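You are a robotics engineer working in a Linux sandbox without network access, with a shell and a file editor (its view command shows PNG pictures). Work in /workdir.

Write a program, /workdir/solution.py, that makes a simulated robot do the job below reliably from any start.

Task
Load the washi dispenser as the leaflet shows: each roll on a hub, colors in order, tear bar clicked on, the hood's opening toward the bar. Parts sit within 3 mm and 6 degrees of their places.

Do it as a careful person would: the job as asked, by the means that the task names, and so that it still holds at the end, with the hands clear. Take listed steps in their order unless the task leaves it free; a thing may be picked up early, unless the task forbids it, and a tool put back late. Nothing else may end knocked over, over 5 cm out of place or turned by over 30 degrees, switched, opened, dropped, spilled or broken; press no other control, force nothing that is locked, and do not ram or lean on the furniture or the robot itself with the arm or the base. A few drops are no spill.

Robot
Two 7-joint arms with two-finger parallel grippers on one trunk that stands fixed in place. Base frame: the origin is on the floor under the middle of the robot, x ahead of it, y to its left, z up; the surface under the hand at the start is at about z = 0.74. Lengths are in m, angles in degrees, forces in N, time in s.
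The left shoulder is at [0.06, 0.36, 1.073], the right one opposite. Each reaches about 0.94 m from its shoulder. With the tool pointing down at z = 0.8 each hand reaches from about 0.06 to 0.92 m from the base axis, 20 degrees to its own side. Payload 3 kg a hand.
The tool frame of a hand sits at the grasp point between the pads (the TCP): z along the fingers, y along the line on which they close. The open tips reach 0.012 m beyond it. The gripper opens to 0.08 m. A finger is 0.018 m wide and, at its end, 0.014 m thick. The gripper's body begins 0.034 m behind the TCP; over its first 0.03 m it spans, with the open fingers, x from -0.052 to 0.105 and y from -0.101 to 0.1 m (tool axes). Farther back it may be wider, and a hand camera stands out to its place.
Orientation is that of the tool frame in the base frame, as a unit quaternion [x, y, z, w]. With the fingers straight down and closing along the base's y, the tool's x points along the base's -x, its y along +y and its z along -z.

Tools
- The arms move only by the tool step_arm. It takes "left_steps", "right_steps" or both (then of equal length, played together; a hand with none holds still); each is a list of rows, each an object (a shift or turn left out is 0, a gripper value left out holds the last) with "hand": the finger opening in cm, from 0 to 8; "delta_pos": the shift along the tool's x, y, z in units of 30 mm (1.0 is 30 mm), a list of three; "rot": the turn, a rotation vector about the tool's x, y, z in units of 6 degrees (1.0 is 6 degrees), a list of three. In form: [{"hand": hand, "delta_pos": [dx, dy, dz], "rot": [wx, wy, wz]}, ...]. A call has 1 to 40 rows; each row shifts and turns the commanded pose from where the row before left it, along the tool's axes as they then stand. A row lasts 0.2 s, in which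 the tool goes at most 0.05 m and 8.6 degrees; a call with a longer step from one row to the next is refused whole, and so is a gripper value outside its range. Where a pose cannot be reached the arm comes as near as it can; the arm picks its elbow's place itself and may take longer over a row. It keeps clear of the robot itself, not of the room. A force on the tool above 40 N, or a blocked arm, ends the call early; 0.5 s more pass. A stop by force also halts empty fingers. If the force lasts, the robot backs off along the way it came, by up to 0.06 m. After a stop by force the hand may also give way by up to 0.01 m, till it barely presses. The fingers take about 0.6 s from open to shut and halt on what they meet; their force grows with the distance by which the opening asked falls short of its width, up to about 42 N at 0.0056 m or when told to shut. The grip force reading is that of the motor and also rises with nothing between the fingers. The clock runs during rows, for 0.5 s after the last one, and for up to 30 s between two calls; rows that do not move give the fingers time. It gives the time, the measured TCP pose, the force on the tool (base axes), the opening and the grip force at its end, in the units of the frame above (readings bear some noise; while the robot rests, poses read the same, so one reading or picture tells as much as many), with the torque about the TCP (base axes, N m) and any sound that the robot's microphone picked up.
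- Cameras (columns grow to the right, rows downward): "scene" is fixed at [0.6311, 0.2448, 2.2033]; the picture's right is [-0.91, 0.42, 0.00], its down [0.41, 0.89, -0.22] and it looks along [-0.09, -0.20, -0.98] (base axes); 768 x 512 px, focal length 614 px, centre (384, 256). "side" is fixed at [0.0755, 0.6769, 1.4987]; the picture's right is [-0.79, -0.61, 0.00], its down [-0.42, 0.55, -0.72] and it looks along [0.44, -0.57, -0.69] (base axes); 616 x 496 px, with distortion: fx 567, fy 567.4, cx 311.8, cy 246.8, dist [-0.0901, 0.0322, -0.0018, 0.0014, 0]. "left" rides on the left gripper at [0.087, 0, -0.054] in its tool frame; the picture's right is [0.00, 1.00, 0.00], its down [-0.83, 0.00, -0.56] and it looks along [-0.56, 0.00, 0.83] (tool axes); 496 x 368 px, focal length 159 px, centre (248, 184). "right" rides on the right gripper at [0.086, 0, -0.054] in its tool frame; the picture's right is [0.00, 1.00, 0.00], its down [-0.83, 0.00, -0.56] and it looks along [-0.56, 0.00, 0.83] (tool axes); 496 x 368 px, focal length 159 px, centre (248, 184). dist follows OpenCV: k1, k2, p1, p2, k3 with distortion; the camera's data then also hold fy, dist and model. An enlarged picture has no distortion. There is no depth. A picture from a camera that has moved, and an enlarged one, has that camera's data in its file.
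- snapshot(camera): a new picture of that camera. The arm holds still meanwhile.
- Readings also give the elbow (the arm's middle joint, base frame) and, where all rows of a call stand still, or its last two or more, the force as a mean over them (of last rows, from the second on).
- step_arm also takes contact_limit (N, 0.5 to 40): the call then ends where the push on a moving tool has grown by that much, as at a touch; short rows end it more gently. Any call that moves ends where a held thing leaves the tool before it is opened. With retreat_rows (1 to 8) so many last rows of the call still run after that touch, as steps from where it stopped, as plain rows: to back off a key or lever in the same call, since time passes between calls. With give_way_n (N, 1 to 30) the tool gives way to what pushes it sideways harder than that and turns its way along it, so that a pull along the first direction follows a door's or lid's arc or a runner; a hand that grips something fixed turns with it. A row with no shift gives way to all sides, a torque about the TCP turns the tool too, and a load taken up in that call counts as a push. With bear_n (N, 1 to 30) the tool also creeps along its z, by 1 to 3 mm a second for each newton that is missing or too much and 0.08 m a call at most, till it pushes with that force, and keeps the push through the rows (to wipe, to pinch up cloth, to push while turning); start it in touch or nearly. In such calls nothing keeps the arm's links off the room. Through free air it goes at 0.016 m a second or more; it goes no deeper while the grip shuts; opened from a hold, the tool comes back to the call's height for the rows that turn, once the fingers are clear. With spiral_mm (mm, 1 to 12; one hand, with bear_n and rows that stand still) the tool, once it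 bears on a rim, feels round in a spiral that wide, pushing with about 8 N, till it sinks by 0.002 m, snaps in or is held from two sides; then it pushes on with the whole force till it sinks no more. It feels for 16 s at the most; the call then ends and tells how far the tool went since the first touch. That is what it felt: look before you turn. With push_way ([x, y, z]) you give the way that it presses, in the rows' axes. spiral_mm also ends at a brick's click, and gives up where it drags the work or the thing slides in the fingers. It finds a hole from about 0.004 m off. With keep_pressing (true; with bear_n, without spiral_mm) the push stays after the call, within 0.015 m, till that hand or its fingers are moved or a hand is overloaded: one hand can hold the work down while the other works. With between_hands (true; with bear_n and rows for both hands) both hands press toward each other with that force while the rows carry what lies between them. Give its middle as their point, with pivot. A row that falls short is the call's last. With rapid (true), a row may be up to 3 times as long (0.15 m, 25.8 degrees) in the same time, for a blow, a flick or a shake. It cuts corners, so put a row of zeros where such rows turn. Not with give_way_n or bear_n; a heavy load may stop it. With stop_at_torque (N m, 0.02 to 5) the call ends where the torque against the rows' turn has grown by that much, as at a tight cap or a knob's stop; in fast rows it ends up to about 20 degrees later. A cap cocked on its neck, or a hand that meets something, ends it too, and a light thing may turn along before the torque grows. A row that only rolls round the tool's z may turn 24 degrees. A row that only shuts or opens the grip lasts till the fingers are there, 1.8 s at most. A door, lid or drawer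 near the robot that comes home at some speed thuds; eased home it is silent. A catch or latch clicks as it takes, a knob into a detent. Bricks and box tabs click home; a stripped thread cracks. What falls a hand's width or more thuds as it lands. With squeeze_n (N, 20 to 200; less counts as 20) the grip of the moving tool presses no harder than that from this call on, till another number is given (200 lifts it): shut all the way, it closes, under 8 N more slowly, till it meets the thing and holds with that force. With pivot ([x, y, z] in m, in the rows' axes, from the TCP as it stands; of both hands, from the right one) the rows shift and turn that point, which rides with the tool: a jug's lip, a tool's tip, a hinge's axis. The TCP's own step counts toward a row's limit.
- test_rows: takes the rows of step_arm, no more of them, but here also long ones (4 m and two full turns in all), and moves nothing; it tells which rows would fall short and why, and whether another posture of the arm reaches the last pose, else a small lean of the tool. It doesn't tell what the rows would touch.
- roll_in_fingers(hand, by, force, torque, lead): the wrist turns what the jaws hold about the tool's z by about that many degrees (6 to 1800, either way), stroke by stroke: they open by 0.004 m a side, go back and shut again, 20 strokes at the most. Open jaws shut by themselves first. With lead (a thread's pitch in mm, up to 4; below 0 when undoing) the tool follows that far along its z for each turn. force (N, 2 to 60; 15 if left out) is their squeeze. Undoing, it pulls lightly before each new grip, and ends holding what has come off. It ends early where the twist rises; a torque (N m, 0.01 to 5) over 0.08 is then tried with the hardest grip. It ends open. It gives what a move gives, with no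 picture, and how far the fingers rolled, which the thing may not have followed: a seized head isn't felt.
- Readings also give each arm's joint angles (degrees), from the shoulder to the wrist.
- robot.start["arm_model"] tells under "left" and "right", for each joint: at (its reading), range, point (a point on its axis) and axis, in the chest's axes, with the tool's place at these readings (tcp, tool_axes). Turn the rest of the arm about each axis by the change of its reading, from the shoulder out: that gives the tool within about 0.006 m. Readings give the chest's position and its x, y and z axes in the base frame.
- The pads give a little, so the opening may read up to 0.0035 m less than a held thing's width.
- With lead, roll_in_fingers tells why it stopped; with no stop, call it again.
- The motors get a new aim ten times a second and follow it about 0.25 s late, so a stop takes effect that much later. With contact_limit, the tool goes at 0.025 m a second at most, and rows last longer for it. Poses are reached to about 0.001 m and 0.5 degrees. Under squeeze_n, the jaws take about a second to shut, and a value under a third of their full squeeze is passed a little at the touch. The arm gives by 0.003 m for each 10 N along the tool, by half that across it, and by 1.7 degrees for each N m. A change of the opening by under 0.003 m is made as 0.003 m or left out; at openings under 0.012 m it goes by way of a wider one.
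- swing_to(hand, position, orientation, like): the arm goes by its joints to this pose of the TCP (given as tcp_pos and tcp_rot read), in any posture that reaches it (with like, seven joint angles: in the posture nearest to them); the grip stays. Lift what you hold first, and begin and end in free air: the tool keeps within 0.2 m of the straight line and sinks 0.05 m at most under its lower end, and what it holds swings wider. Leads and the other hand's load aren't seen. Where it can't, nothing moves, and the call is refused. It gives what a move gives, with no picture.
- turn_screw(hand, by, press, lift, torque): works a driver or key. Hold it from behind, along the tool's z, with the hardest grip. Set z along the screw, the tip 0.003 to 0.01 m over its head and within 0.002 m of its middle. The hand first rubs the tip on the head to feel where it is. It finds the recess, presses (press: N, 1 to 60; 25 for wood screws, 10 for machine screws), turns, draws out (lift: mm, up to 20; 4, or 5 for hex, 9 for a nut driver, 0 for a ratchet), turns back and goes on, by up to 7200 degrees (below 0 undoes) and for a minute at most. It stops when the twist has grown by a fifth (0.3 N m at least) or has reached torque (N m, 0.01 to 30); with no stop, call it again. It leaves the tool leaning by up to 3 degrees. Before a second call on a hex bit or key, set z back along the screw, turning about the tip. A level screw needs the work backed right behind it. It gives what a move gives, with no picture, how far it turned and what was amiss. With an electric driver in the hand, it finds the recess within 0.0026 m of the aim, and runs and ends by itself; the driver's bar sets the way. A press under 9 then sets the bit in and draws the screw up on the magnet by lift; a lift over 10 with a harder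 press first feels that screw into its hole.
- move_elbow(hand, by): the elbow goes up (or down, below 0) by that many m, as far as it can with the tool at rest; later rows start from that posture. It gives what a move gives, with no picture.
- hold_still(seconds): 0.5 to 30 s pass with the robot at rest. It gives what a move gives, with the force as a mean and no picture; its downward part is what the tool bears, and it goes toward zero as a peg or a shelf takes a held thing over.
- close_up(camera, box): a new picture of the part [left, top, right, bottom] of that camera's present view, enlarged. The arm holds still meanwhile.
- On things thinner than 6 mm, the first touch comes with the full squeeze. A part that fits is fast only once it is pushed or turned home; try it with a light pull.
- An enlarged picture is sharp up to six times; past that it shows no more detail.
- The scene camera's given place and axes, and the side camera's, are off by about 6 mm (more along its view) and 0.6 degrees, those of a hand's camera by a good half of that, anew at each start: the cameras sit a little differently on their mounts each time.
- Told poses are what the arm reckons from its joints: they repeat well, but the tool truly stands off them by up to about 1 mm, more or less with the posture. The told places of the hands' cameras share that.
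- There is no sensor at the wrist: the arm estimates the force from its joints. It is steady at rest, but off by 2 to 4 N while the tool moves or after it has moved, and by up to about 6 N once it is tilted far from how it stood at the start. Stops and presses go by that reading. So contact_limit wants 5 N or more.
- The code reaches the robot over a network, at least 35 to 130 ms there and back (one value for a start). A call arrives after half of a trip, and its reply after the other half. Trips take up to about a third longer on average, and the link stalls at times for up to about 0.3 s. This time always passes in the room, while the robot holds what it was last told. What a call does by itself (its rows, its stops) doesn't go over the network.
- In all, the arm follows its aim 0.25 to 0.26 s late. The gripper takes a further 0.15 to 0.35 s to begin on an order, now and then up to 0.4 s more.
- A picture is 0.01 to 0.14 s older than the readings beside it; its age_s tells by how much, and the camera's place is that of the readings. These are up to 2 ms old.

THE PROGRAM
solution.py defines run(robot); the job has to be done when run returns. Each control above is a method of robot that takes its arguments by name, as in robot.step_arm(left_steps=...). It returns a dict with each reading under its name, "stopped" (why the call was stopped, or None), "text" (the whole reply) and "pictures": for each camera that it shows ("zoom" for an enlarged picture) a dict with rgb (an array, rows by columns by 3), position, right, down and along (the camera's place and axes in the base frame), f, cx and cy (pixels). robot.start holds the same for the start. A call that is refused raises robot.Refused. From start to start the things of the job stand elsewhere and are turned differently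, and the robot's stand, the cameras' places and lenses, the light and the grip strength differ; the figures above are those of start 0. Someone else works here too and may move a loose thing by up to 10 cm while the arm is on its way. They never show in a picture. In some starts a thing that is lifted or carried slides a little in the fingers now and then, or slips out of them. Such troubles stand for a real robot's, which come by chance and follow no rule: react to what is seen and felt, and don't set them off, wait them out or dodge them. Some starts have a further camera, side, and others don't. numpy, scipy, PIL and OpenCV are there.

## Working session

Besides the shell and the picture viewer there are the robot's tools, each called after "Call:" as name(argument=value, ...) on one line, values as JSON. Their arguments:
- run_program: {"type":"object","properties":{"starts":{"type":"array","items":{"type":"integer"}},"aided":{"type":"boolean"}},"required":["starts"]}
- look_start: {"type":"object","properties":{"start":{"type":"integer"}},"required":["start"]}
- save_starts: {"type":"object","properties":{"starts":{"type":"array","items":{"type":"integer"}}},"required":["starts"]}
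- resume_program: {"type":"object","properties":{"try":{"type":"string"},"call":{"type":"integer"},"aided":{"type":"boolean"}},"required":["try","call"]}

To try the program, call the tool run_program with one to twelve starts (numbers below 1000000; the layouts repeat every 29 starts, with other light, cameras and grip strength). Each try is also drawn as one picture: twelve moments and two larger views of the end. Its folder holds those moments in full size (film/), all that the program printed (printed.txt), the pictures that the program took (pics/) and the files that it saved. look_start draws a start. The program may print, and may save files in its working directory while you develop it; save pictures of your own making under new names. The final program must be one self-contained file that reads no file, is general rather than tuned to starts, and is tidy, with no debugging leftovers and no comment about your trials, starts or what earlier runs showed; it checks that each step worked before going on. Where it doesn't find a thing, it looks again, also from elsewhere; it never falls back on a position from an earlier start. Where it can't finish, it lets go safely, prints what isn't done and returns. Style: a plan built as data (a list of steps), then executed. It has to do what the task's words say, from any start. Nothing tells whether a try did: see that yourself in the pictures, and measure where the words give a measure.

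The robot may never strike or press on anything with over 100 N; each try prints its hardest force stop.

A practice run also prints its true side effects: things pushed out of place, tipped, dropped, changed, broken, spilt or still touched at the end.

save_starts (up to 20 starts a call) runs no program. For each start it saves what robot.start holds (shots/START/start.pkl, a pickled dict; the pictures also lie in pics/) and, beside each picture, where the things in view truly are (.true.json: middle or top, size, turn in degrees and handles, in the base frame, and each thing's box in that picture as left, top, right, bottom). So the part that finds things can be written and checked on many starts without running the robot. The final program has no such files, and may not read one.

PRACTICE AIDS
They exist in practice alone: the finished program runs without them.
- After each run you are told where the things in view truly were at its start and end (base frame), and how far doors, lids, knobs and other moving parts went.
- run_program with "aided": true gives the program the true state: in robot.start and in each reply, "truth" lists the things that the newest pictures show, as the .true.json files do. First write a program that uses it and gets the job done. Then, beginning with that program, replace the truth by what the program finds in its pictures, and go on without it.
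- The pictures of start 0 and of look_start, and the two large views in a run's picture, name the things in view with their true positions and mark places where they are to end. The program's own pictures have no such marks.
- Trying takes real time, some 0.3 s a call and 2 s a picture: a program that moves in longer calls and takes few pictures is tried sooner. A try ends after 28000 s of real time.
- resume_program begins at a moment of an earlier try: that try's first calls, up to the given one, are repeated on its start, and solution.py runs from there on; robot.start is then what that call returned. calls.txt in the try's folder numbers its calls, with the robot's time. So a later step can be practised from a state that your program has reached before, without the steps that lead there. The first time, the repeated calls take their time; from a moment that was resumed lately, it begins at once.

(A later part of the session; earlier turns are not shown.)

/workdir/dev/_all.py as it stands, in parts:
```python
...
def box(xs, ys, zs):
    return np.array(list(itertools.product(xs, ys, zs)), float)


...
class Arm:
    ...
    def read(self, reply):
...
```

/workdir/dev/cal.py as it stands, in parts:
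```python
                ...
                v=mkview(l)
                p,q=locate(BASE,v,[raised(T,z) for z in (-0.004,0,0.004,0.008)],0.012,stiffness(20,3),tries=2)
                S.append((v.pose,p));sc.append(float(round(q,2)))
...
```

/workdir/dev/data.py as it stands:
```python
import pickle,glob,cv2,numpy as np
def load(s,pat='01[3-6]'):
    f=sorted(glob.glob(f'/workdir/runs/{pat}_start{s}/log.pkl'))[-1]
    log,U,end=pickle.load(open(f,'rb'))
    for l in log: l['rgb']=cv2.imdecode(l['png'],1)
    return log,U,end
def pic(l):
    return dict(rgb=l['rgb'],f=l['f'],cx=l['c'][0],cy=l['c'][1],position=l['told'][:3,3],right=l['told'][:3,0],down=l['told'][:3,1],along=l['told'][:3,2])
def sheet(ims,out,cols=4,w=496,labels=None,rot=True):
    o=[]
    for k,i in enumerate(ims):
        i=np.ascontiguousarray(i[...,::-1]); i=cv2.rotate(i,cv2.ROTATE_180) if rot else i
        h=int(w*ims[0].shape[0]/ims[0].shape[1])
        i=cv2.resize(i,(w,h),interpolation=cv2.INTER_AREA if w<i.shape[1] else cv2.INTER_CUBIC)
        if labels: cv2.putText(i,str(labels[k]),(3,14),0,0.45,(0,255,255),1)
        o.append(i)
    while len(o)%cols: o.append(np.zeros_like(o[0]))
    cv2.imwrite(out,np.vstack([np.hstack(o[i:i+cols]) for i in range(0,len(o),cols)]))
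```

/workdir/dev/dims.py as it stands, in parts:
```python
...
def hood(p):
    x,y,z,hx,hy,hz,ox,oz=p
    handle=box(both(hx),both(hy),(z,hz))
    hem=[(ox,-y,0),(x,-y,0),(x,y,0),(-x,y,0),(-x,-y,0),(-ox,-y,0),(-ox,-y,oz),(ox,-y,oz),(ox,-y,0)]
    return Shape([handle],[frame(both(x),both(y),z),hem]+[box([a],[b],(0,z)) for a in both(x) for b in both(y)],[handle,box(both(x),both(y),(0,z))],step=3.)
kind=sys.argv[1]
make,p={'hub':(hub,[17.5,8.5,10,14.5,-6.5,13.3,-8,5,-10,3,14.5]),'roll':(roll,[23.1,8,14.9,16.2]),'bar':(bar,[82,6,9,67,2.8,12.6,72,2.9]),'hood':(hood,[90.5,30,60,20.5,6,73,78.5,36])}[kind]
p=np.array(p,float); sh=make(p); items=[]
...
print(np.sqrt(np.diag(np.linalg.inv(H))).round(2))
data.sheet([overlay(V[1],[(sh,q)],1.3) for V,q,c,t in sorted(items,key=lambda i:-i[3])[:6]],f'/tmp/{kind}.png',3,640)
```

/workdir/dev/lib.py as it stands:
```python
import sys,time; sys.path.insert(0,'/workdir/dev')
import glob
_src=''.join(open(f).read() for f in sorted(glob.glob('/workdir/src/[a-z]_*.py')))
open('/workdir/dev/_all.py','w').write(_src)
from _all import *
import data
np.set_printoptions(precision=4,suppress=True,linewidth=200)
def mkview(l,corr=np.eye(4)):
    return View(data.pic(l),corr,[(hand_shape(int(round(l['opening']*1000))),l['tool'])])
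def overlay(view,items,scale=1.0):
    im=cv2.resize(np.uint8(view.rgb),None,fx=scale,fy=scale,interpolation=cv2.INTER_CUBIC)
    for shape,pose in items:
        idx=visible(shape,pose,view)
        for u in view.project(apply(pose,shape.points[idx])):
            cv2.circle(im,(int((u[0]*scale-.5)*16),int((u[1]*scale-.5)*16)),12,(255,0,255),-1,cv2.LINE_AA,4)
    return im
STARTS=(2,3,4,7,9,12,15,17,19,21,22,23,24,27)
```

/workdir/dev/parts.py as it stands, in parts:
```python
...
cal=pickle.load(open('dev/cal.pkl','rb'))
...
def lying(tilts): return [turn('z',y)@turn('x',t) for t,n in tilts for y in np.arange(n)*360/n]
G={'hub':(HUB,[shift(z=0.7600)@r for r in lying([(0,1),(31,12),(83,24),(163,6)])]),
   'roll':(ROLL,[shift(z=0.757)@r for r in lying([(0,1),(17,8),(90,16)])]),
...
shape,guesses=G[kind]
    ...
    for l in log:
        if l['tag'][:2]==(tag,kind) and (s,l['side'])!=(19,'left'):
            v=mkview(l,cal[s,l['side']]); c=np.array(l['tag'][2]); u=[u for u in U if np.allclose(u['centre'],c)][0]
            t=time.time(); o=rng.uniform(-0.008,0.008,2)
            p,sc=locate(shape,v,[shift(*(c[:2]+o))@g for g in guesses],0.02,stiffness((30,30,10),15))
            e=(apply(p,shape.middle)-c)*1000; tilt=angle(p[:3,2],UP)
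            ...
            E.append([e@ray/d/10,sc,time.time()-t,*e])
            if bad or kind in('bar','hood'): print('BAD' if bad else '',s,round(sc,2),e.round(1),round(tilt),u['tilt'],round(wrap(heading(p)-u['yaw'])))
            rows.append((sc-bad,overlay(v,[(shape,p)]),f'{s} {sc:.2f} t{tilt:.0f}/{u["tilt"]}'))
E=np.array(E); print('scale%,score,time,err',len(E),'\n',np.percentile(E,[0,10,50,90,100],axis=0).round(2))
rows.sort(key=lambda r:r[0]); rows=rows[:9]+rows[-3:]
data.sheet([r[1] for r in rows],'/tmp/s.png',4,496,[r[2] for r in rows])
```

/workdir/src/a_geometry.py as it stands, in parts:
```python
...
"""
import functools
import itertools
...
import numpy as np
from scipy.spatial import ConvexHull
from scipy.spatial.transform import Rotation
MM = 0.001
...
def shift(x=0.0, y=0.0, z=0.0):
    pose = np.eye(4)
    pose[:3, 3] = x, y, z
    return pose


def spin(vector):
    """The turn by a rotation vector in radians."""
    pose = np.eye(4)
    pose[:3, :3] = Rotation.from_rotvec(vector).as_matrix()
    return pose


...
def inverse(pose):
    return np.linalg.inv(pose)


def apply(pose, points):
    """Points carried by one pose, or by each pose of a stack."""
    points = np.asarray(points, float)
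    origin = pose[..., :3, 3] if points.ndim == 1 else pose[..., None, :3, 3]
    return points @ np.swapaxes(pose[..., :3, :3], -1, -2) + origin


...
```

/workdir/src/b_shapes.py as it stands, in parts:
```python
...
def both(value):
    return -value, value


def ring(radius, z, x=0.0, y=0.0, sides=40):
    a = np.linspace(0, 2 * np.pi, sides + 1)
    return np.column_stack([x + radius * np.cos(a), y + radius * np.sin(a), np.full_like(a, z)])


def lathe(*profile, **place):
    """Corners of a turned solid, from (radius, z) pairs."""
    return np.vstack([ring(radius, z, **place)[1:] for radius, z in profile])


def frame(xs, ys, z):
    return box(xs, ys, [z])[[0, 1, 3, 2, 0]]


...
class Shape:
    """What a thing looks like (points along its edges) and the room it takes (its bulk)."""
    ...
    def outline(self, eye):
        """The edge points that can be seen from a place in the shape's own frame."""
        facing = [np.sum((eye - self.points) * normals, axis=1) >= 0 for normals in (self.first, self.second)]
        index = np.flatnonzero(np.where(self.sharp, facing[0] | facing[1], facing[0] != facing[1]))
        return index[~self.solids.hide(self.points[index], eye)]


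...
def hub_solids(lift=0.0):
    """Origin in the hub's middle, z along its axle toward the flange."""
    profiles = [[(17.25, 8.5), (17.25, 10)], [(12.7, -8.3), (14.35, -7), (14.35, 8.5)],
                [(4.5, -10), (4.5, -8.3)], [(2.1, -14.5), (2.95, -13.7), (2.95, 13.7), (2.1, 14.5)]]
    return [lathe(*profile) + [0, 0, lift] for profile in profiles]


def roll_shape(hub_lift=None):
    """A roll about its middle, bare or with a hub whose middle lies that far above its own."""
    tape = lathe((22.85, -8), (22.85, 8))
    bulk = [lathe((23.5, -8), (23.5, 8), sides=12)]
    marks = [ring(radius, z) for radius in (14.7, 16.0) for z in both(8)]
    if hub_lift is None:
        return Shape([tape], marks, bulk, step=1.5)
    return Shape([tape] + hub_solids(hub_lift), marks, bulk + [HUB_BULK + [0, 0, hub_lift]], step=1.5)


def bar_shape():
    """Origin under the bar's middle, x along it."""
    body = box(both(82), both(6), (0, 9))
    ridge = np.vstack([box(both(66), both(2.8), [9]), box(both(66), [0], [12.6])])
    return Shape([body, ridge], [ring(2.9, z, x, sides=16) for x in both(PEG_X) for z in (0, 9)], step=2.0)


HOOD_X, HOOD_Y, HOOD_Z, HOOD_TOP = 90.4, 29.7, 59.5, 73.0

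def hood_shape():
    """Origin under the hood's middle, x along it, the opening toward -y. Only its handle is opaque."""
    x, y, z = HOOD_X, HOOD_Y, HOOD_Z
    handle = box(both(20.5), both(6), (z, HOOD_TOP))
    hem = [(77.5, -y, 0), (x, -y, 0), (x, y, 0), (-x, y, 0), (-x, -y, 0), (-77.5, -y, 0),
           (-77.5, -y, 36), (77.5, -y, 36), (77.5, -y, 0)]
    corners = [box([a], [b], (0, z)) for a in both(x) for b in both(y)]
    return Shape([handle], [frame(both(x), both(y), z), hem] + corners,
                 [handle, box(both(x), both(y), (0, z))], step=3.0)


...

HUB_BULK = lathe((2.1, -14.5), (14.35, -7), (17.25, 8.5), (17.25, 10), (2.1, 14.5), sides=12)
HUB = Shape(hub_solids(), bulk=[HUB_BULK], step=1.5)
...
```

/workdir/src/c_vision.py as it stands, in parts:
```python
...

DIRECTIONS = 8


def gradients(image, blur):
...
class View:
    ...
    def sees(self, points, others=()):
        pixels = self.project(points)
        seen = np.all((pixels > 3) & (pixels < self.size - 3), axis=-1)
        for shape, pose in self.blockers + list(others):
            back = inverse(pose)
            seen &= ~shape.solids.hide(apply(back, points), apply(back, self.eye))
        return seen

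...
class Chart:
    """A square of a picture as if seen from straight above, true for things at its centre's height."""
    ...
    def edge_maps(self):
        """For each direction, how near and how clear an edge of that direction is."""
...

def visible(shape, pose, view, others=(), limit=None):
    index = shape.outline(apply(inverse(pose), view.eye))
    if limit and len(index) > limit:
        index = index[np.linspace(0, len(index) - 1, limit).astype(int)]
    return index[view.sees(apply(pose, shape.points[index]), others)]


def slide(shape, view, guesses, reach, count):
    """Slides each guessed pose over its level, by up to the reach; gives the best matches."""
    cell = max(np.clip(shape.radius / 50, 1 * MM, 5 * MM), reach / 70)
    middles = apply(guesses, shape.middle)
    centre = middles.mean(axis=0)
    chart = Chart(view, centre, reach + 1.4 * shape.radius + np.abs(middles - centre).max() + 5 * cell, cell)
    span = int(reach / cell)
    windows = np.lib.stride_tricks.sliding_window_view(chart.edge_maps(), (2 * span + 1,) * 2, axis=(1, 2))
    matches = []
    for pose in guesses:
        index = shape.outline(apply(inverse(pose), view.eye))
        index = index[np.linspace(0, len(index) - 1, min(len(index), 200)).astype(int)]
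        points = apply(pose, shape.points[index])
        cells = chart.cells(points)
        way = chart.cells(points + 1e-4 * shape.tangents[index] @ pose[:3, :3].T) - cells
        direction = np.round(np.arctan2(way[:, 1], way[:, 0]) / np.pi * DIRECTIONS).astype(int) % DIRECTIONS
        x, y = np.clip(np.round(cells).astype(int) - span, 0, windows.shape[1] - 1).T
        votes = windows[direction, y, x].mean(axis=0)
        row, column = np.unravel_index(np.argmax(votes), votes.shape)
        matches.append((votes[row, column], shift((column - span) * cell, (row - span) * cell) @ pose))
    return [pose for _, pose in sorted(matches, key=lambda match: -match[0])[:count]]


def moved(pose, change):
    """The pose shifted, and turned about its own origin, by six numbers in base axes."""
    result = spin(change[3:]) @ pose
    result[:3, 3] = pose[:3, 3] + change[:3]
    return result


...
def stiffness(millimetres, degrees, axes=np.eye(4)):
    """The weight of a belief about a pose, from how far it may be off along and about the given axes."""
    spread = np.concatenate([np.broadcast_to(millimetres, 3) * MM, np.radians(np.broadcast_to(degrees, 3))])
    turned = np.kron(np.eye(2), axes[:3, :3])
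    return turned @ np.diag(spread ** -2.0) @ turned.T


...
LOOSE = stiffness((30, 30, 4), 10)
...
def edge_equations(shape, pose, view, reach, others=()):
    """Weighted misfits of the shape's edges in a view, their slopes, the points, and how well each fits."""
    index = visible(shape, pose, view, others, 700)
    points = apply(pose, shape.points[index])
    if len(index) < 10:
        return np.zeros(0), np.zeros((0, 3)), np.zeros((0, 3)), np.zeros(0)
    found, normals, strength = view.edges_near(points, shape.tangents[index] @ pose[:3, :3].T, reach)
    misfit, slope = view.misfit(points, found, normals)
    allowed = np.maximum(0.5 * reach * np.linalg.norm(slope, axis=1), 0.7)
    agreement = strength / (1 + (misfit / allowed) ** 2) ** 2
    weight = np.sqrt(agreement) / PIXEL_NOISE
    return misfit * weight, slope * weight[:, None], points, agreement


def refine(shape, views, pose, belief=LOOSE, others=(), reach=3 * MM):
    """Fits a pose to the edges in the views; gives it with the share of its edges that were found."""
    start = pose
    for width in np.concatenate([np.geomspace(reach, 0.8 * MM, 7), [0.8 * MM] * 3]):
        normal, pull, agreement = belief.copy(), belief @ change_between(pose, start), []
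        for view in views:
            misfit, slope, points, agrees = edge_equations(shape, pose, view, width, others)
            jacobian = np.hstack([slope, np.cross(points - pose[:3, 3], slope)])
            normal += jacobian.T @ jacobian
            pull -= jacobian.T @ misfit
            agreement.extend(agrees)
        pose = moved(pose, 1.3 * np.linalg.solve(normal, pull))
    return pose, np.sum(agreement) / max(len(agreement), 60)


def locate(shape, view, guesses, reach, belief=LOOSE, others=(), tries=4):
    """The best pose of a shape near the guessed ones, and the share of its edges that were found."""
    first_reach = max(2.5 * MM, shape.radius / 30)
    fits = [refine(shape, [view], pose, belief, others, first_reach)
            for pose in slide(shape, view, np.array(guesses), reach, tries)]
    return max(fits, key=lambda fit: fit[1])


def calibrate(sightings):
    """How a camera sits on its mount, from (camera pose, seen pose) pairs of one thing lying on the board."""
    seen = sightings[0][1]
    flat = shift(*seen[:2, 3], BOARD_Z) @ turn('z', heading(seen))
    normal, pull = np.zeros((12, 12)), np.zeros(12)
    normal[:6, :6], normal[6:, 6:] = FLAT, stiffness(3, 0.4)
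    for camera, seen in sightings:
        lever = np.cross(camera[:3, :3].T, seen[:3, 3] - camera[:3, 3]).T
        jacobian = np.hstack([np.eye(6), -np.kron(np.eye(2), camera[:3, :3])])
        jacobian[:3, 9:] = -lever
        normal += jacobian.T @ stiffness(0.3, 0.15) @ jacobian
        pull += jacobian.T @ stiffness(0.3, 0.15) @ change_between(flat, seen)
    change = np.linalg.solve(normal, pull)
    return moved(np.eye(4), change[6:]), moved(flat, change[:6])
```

View /tmp/hood.png

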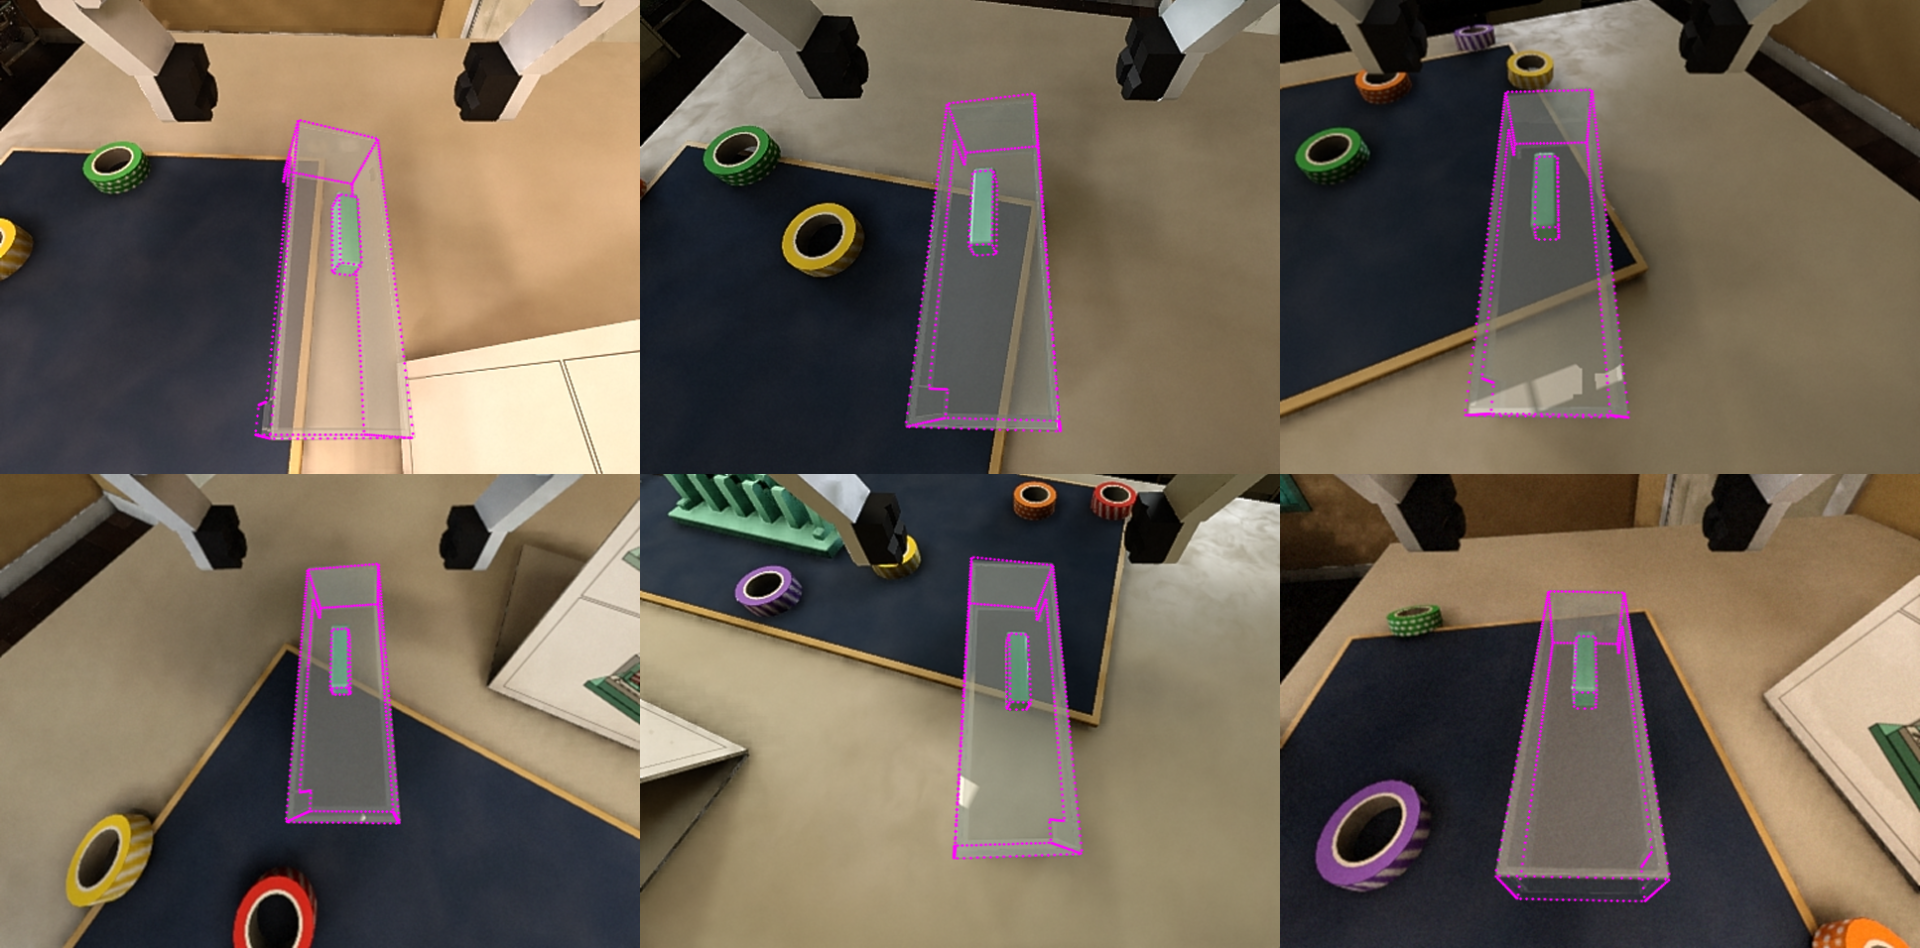

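```bash
cd /workdir && python - <<'E'
s=open('dev/dims.py').read()
s=s.replace("x,y,z,hx,hy,hz,ox,oz=p","X,Y,z,hx,hy,hz,ox,oz,x,y=p").replace("return Shape([handle],[frame(both(x),both(y),z),hem]+[box([a],[b],(0,z)) for a in both(x) for b in both(y)],[handle,box(both(x),both(y),(0,z))],step=3.)",
"return Shape([handle],[frame(both(X),both(Y),z),hem]+[box([a],[b],(0,z)) for a in both(X) for b in both(Y)],[box(both(90),both(30),(0,73))],step=3.)").replace("[90.5,30,60,20.5,6,73,78.5,36]","[90.5,30,59,20.5,6,73,78.5,36,90.4,29.9]")
s=s.replace("overlay(V[1],[(sh,q)],1.3)","overlay(V[0],[(sh,q)],1.3)")
open('dev/dims.py','w').write(s)
E
python dev/dims.py hood
```

```text
13
hood [90.52 30.14 56.8  21.41  5.81 72.21 77.98 33.57 90.64 29.12] 0.379 [-0.31  0.14 -0.3 ]
[0.07 0.05 0.2  0.17 0.09 0.25 0.26 0.27 0.11 0.07]
```

View /tmp/hood.png

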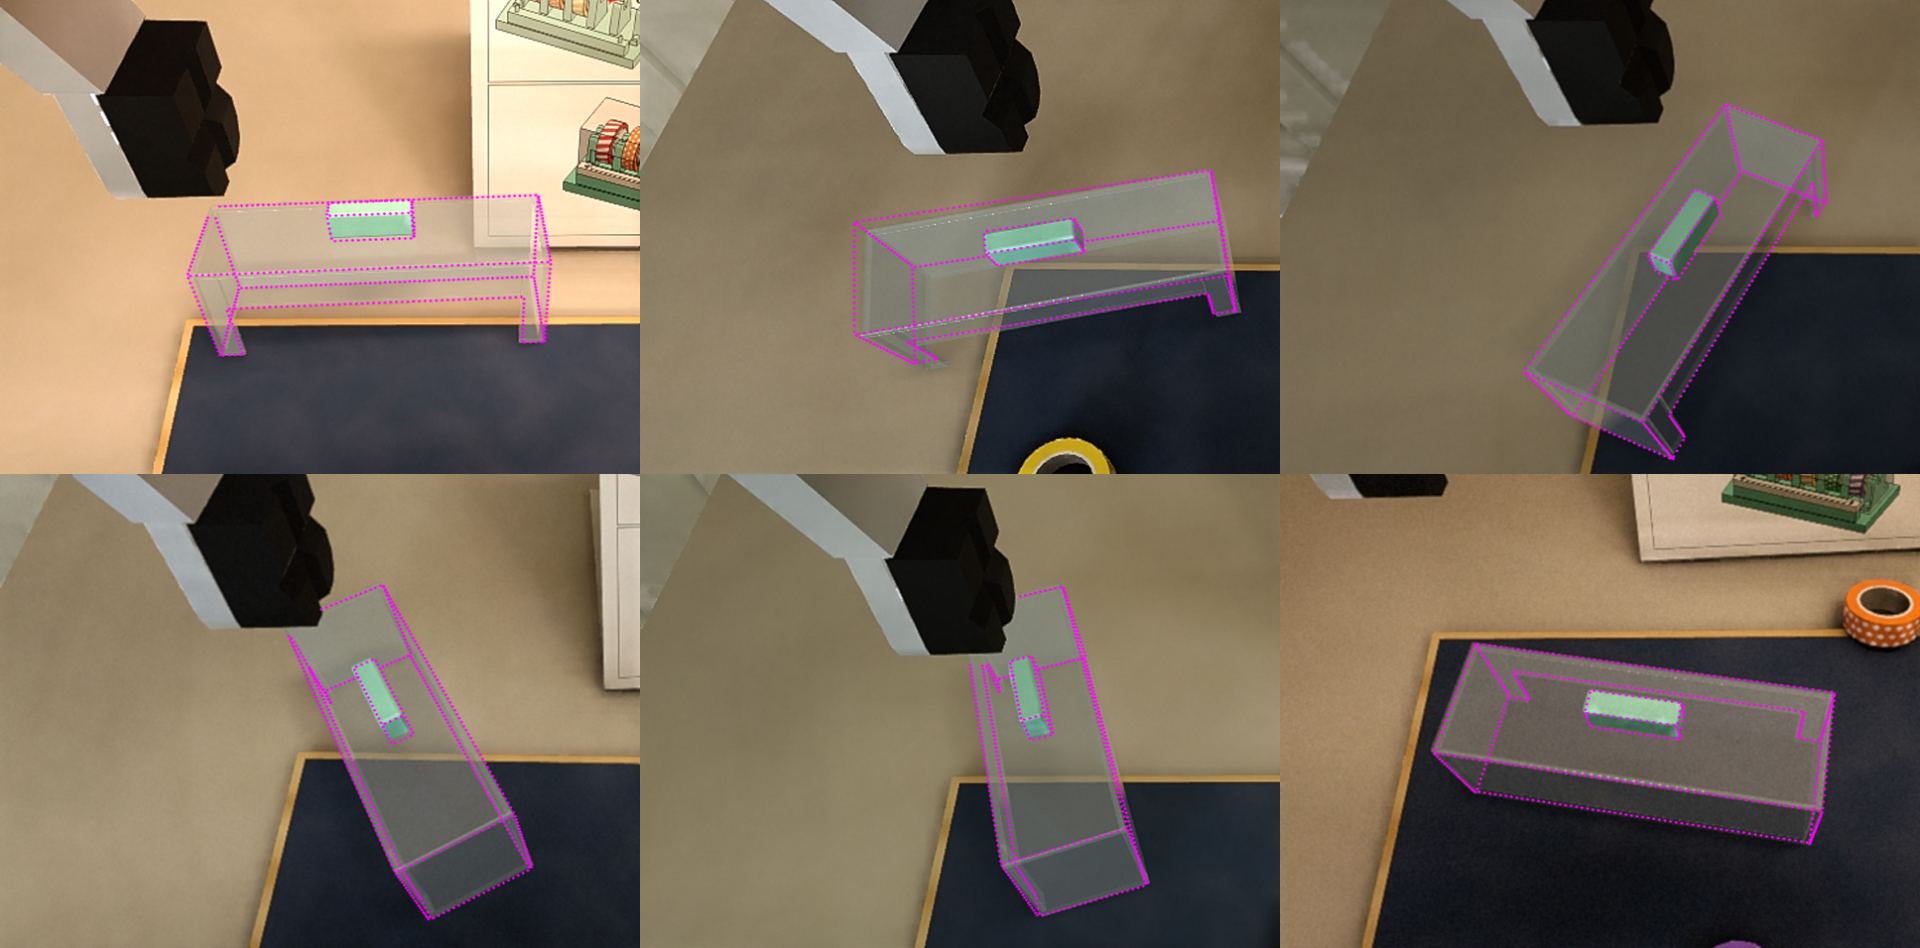

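```bash
cd /workdir && python - <<'E'
s=open('src/b_shapes.py').read()
s=s.replace("""[[(17.25, 8.5), (17.25, 10)], [(12.7, -8.3), (14.35, -7), (14.35, 8.5)],
                [(4.5, -10), (4.5, -8.3)], [(2.1, -14.5), (2.95, -13.7), (2.95, 13.7), (2.1, 14.5)]]""",
"""[[(17.55, 8.5), (17.55, 10.05)], [(13.4, -8), (14.57, -6.4), (14.57, 8.5)],
                [(5.1, -10), (5.1, -8)], [(2.3, -14.5), (3, -13.7), (3, 13.7), (2.3, 14.5)]]""")
s=s.replace("lathe((22.85, -8), (22.85, 8))","lathe((23.05, -8.05), (23.05, 8.05))").replace("for radius in (14.7, 16.0) for z in both(8)","for radius in (14.9, 16.5) for z in both(8.05)")
s=s.replace("box(both(66), both(2.8), [9]), box(both(66), [0], [12.6])","box(both(66.2), both(3), [9]), box(both(66.2), [0], [12.3])").replace("ring(2.9, z, x, sides=16)","ring(2.95, z, x, sides=16)")
s=s.replace("90.4, 29.7, 59.5, 73.0","90.5, 30.0, 57.0, 72.5").replace("both(20.5), both(6), (z, HOOD_TOP)","both(21.4), both(5.9), (z, HOOD_TOP)").replace("77.5","78").replace("-y, 36)","-y, 33.8)")
s=s.replace("lathe((2.1, -14.5), (14.35, -7), (17.25, 8.5), (17.25, 10), (2.1, 14.5), sides=12)","lathe((2.3, -14.5), (14.6, -7), (17.6, 8.5), (17.6, 10), (2.3, 14.5), sides=12)")
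open('src/b_shapes.py','w').write(s)
s=open('src/c_vision.py').read()
i=s.index('def visible('); j=s.index('def slide(')
s=s[:i]+'''def visible(shape, pose, view, others=()):
    index = shape.outline(apply(inverse(pose), view.eye))
    return index[view.sees(apply(pose, shape.points[index]), others)]


'''+s[j:]
s=s.replace("""        index = index[np.linspace(0, len(index) - 1, min(len(index), 200)).astype(int)]
""","""        total = len(index)
        index = index[np.linspace(0, total - 1, min(total, 200)).astype(int)]
""").replace("votes = windows[direction, y, x].mean(axis=0)","votes = windows[direction, y, x].mean(axis=0) * np.sqrt(total)")
s=s.replace("visible(shape, pose, view, others, 700)","visible(shape, pose, view, others)")
s=s.replace("return pose, np.sum(agreement) / max(len(agreement), 60)","return Fit(pose, np.sum(agreement) / max(len(agreement), 60), np.sum(np.subtract(agreement, 0.15)))")
s=s.replace("""    \"\"\"Fits a pose to the edges in the views; gives it with the share of its edges that were found.\"\"\"""","""    \"\"\"Fits a pose to the edges in the views.\"\"\"""")
s=s.replace("key=lambda fit: fit[1]","key=lambda fit: fit.evidence")
s=s.replace("DIRECTIONS = 8\n","DIRECTIONS = 8\nFit = collections.namedtuple('Fit', 'pose share evidence')\n")
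open('src/c_vision.py','w').write(s)
s=open('src/a_geometry.py').read()
s=s.replace("import functools","import collections\nimport functools");open('src/a_geometry.py','w').write(s)
s=open('dev/parts.py').read()
s=s.replace("p,sc=locate","p,sc,ev=locate").replace("if bad or kind in('bar','hood'): print","if bad: print").replace("print('scale%,score,time,err',len(E),'\\n',np.percentile(E,[0,10,50,90,100],axis=0).round(2))","print(kind,tag,len(E),'scale,score,time,err',*np.percentile(E,[0,10,50,90,100],axis=0).round(2).T)").replace("'/tmp/s.png'","f'/tmp/{kind}{tag}.png'")
open('dev/parts.py','w').write(s)
E
sed -i 's/p,q=locate/p,q,_=locate/' dev/cal.py
(for k in roll hub; do python dev/parts.py $k zoom; python dev/parts.py $k hover; done) > /tmp/o1 & (for k in bar hood; do python dev/parts.py $k zoom; python dev/parts.py $k hover; done) > /tmp/o2; wait; cat /tmp/o1 /tmp/o2
```

```text
roll zoom 65 scale,score,time,err [-0.31 -0.09  0.11  0.32  0.49] [0.62 0.77 0.83 0.87 0.93] [0.07 0.08 0.08 0.08 0.14] [-2.34 -1.09 -0.39  0.74  1.87] [-2.24 -1.15 -0.13  0.93  2.38] [-1.35 -0.36  0.38  1.02  1.4 ]
roll hover 65 scale,score,time,err [-0.45 -0.16  0.19  0.52  0.91] [0.73 0.79 0.83 0.87 0.93] [0.08 0.08 0.09 0.1  0.22] [-1.58 -0.73 -0.04  0.6   1.43] [-2.13 -0.67  0.01  0.8   1.41] [-0.93 -0.3   0.26  0.67  0.89]
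BAD 2 0.53 [1.2 3.4 4.7] 81 79 -44
BAD 3 0.31 [-0.8  9.5 10.9] 87 79 134
BAD 3 0.85 [ 0.8 -3.1  1.8] 25 0 -25
BAD 12 0.35 [ 2.  -2.   8.2] 82 79 -138
BAD 15 0.27 [3.6 7.2 8.7] 161 79 -39
BAD 22 0.25 [-0.5  6.2  6.4] 160 79 -176
BAD 22 0.38 [ 2.6  2.  10.6] 82 79 -17
BAD 23 0.86 [-0.6 -2.2  3.8] 14 0 35
BAD 24 0.36 [-8.   3.   8.6] 83 79 4
BAD 24 0.49 [-3.5  2.2  2.2] 78 79 45
BAD 27 0.26 [1.4 7.6 6.9] 162 79 -17
hub zoom 69 scale,score,time,err [-0.12  0.03  0.27  1.61  3.56] [0.25 0.47 0.73 0.84 0.9 ] [0.09 0.09 0.1  0.11 0.12] [-8.03 -1.31 -0.56  0.94  3.63] [-3.13 -0.6   0.3   2.17  9.45] [-0.66  0.07  0.93  5.04 10.85]
BAD 3 0.26 [-2.6 -2.3  5. ] 82 90 15
BAD 12 0.19 [-0.4 -4.5 -0.5] 87 79 131
BAD 24 0.19 [-2.  10.5  0.2] 85 79 16
hub hover 68 scale,score,time,err [-0.22 -0.05  0.31  0.7   4.26] [0.19 0.69 0.78 0.84 0.91] [0.09 0.09 0.1  0.11 0.12] [-2.58 -0.89 -0.09  0.63  1.13] [-4.46 -0.58  0.15  0.72 10.52] [-0.53 -0.13  0.5   1.18  4.95]
BAD 3 0.56 [ 1.6 11.5  4.5] 1 7 -180
BAD 17 0.76 [-2.1 -0.2  7.3] 97 90 -2
BAD 19 0.69 [-3.1  5.   1.4] 13 5 179
BAD 22 0.63 [  2.7  -4.2 -10.5] 17 4 1
BAD 23 0.76 [-1.4  0.3 -2.5] 78 0 -180
BAD 27 0.73 [ 1.   0.8 -1. ] 13 8 -180
bar zoom 14 scale,score,time,err [-3.24 -0.77 -0.25  1.69  2.47] [0.54 0.56 0.68 0.75 0.76] [0.13 0.14 0.15 0.16 0.16] [-3.15 -2.69  0.3   1.6   2.74] [-4.19 -1.37  0.33  3.84 11.53] [-10.46  -2.99  -1.06   3.63   7.28]
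BAD 3 0.66 [-2.3  3.4 16. ] 89 7 0
BAD 4 0.48 [-14.    4.   -2.4] 5 4 180
BAD 9 0.28 [ 2.5  4.4 -5.8] 91 0 -178
BAD 15 0.53 [0.3 2.1 4. ] 106 0 180
BAD 24 0.57 [-2.8 -2.4  4. ] 2 0 1
bar hover 14 scale,score,time,err [-6.91 -3.    0.8   2.83  7.56] [0.28 0.5  0.7  0.73 0.78] [0.13 0.14 0.14 0.17 0.18] [-14.03  -3.02  -0.6    0.77   2.46] [-2.39 -1.52  0.    3.81  4.41] [-5.8  -1.77  1.34  3.97 15.95]
BAD 17 0.33 [-1.1  0.6 -0.2] 1 0 180
BAD 21 0.22 [-11.    0.8   4.6] 2 14 -4
BAD 22 0.39 [ 2.1  2.  -4.1] 1 0 0
BAD 27 0.29 [-3.4 -0.3  7.2] 2 5 -178
hood zoom 13 scale,score,time,err [-1.33 -0.19  0.09  1.54  2.54] [0.22 0.29 0.35 0.5  0.51] [0.1  0.1  0.11 0.13 0.14] [-11.    -2.97  -0.69   0.92   2.1 ] [-2.9  -0.71  0.13  1.55  2.02] [-4.12 -1.46 -0.17  3.86  7.24]
BAD 3 0.35 [0.1 0.7 0.3] 1 0 -180
BAD 4 0.34 [-2.5 -1.6 -5.6] 0 7 179
BAD 7 0.37 [-1.  -0.9 -1.8] 2 6 179
BAD 9 0.47 [-0.2  0.3 -0.6] 1 0 -179
BAD 12 0.56 [-2.3 -0.4  1.2] 7 0 0
BAD 21 0.24 [ 6.9 -0.5 -0.5] 3 14 179
hood hover 13 scale,score,time,err [-2.51 -0.9  -0.05  1.18  1.52] [0.24 0.34 0.37 0.5  0.56] [0.1  0.1  0.11 0.11 0.12] [-2.51 -2.15 -0.26  0.46  6.94] [-1.63 -0.92  0.2   1.71  2.3 ] [-5.64 -1.59 -0.12  2.53  3.04]
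```

```bash
cd /workdir && python - <<'E'
s=open('src/c_vision.py').read()
i=s.index('def slide('); j=s.index('def moved(')
s=s[:i]+'''def votes_in(chart, windows, shape, pose):
    """How well the shape's edges match the chart's, for each shift of the pose over its level."""
    index = shape.outline(apply(inverse(pose), chart.view.eye))
    total, span = len(index), windows.shape[-1] // 2
    index = index[np.linspace(0, total - 1, min(total, 200)).astype(int)]
    points = apply(pose, shape.points[index])
    cells = chart.cells(points)
    way = chart.cells(points + 1e-4 * shape.tangents[index] @ pose[:3, :3].T) - cells
    direction = np.round(np.arctan2(way[:, 1], way[:, 0]) / np.pi * DIRECTIONS).astype(int) % DIRECTIONS
    x, y = np.clip(np.round(cells).astype(int) - span, 0, windows.shape[1] - 1).T
    return windows[direction, y, x].mean(axis=0) * np.sqrt(total)


def slide(shape, views, guesses, reach, count):
    """Slides each guessed pose over its level, by up to the reach; gives the best matches."""
    cell = max(np.clip(shape.radius / 90, 0.6 * MM, 4 * MM), reach / 40)
    middles = apply(np.array(guesses), shape.middle)
    centre, span = middles.mean(axis=0), int(reach / cell)
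    half = reach + 1.4 * shape.radius + np.abs(middles - centre).max() + 5 * cell
    charts = [Chart(view, centre, half, cell) for view in views]
    windows = [sliding_window_view(chart.edge_maps(), (2 * span + 1,) * 2, axis=(1, 2)) for chart in charts]
    matches = []
    for pose in guesses:
        votes = sum(votes_in(*pair, shape, pose) for pair in zip(charts, windows))
        row, column = np.unravel_index(np.argmax(votes), votes.shape)
        matches.append((votes[row, column], shift((column - span) * cell, (row - span) * cell) @ pose))
    return [pose for _, pose in sorted(matches, key=lambda match: -match[0])[:count]]


'''+s[j:]
i=s.index('def locate('); j=s.index('def calibrate(')
s=s[:i]+'''def best_fit(shape, views, guesses, reach, belief=LOOSE, others=(), tries=5):
    """The best pose of a shape near the guessed ones."""
    first_reach = max(2 * MM, shape.radius / 35)
    fits = [refine(shape, views, pose, belief, others, first_reach)
            for pose in slide(shape, views, guesses, reach, tries)]
    return max(fits, key=lambda fit: fit.evidence)


def scatter(shape, pose, millimetres, degrees, count=120):
    """Poses at other heights and tilts about the shape's middle."""
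    draws = np.random.default_rng(0).uniform(-1, 1, (count, 4))
    middle = shift(*apply(pose, shape.middle))
    turns = np.radians(degrees) * draws[:, 1:] * [1, 1, 0.2 if shape.radius > 0.05 else 1]
    return [shift(z=millimetres * MM * z) @ middle @ spin(vector) @ inverse(middle) @ pose
            for z, vector in zip(draws[:, 0], turns)]


def locate(shape, views, guesses, reach, belief=LOOSE, others=()):
    """Like best_fit, then tries heights and tilts around the result till none is better."""
    fit = best_fit(shape, views, guesses, reach, belief, others)
    for _ in range(3):
        other = best_fit(shape, views, scatter(shape, fit.pose, 9, 10), 12 * MM, belief, others)
        gain, fit = other.evidence - fit.evidence, max(fit, other, key=lambda fit: fit.evidence)
        if gain < 0.05 * abs(fit.evidence):
            break
    return fit


'''+s[j:]
open('src/c_vision.py','w').write(s)
s=open('src/a_geometry.py').read()
s=s.replace("from scipy.spatial import ConvexHull","from numpy.lib.stride_tricks import sliding_window_view\nfrom scipy.spatial import ConvexHull");open('src/a_geometry.py','w').write(s)
s=open('dev/parts.py').read()
s=s.replace("[shift(z=0.7600)@r for r in lying([(0,1),(31,12),(83,24),(163,6)])]","[shift(z=0.7635)@r for r in lying([(0,1),(31,12),(79,24),(163,6)])]+[shift(z=0.755)@r for r in lying([(79,36)])]")
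s=s.replace("l['tag'][:2]==(tag,kind)","l['tag'][:2]==(tag.replace('both','hover'),kind)")
s=s.replace("p,sc,ev=locate(shape,v,","V=[v]+[mkview(m,cal[s,m['side']]) for m in log if tag=='both' and m['tag']==('zoom',kind,l['tag'][2])]\n            p,sc,ev=locate(shape,V,").replace("stiffness((30,30,10),15)","stiffness((30,30,5),10)")
open('dev/parts.py','w').write(s)
E
sed -i 's/p,q,_=locate(BASE,v,/p,q,_=best_fit(BASE,[v],/' dev/cal.py
(for k in hub; do python dev/parts.py $k zoom; python dev/parts.py $k hover; done) > /tmp/o1 & (for k in bar hood; do python dev/parts.py $k zoom; python dev/parts.py $k both; done) > /tmp/o2; wait; cat /tmp/o1 /tmp/o2
```

```text
BAD 3 0.84 [ 0.8 -3.1  2.3] 26 0 -15
BAD 23 0.84 [-0.6 -2.3  3.9] 15 0 35
BAD 24 0.7 [-1.5  2.3  3.9] 0 0 36
hub zoom 69 scale,score,time,err [-0.2  -0.06  0.24  0.65  1.23] [0.53 0.68 0.74 0.83 0.89] [0.35 0.37 0.4  0.44 0.63] [-2.37 -1.3  -0.51  0.6   1.28] [-3.1  -0.62  0.15  0.94  2.88] [-1.16 -0.25  0.77  2.27  3.94]
hub hover 68 scale,score,time,err [-0.26 -0.03  0.31  0.68  1.02] [0.59 0.73 0.79 0.85 0.91] [0.35 0.37 0.4  0.45 0.61] [-1.25 -0.71 -0.02  0.65  1.08] [-1.2  -0.51  0.13  0.7   1.12] [-0.53 -0.13  0.52  1.17  1.63]
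BAD 3 0.83 [-0.7 -1.2  1. ] 92 7 180
BAD 4 0.77 [ 5.7 -3.9 -9.5] 14 4 180
BAD 19 0.74 [-0.2  0.2  1.2] 13 5 180
BAD 21 0.68 [ 5.2 -1.2 -7.8] 3 0 1
BAD 23 0.79 [ 2.2 -2.  -7.6] 78 0 -179
BAD 27 0.8 [0.  1.1 2.3] 15 8 -180
bar zoom 14 scale,score,time,err [-3.26 -2.16 -0.27  0.65  0.81] [0.55 0.59 0.72 0.8  0.83] [0.39 0.4  0.6  0.65 0.65] [-1.83 -1.28  0.35  4.33  5.71] [-3.86 -1.89 -0.88  0.94  1.12] [-9.53 -7.7  -1.02  2.27  2.4 ]
BAD 3 0.5 [-0.1  0.4  5.3] 6 7 180
BAD 23 0.53 [ 0.1 -2.  -3.9] 6 0 -180
BAD 24 0.47 [1.3 2.1 2.8] 89 0 -179
BAD 27 0.6 [ 1.1  0.7 -0.8] 77 8 -180
bar both 14 scale,score,time,err [-2.46 -1.75 -0.38  0.53  2.67] [0.47 0.5  0.61 0.68 0.74] [0.77 0.77 1.01 1.26 1.59] [-1.06 -0.83  0.02  1.32  1.57] [-1.97 -1.37  0.12  0.73  2.1 ] [-3.93 -2.56 -0.43  2.22  5.32]
BAD 7 0.48 [ 3.1  1.1 -3.8] 7 6 -1
BAD 17 0.35 [-0.7  0.8 -0.2] 3 0 180
BAD 21 0.34 [ 6.8  3.5 -9.6] 16 14 0
BAD 22 0.39 [ 2.2  2.2 -4.4] 0 0 0
BAD 23 0.4 [-0.5  0.1 -1.4] 6 5 -180
BAD 27 0.4 [ 0.3  0.5 -1.8] 6 5 -179
hood zoom 13 scale,score,time,err [-3.05 -1.39 -0.09  0.21  0.31] [0.34 0.34 0.43 0.51 0.53] [0.37 0.38 0.54 0.71 0.75] [-0.94 -0.86 -0.09  2.9   6.77] [-1.34 -0.68  0.45  1.95  3.52] [-9.58 -4.28 -0.55  0.53  0.8 ]
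BAD 3 0.32 [ 0.1  0.2 -0.3] 0 0 -180
BAD 4 0.35 [ 0.3 -1.4 -0.6] 8 7 179
BAD 9 0.46 [-0.1  0.4 -0.3] 1 0 -179
BAD 27 0.35 [ 0.2  0.3 -0.7] 5 5 -180
hood both 13 scale,score,time,err [-0.35 -0.34 -0.02  0.59  1.71] [0.3  0.32 0.37 0.45 0.46] [0.7  0.72 1.08 1.35 1.45] [-2.55 -0.93 -0.3   0.19  0.29] [-1.35 -0.75  0.17  0.36  0.77] [-0.83 -0.72 -0.28  1.14  2.63]
```

```bash
cd /workdir && cat > /tmp/a.py <<'E'
import sys; sys.path.insert(0,'/workdir/dev')
from lib import *
ims=[];lab=[]
for s,t in ((3,'zoom'),(23,'zoom'),(17,'zoom'),(3,'hover'),(27,'hover'),(17,'hover')):
    log,U,end=data.load(s)
    for l in log:
        if l['tag'][:2]==(t,'bar'): ims.append(l['rgb']);lab.append((s,t))
data.sheet(ims,'/tmp/s.png',3,660,lab)
E
python /tmp/a.py
```

```text
(no output)
```

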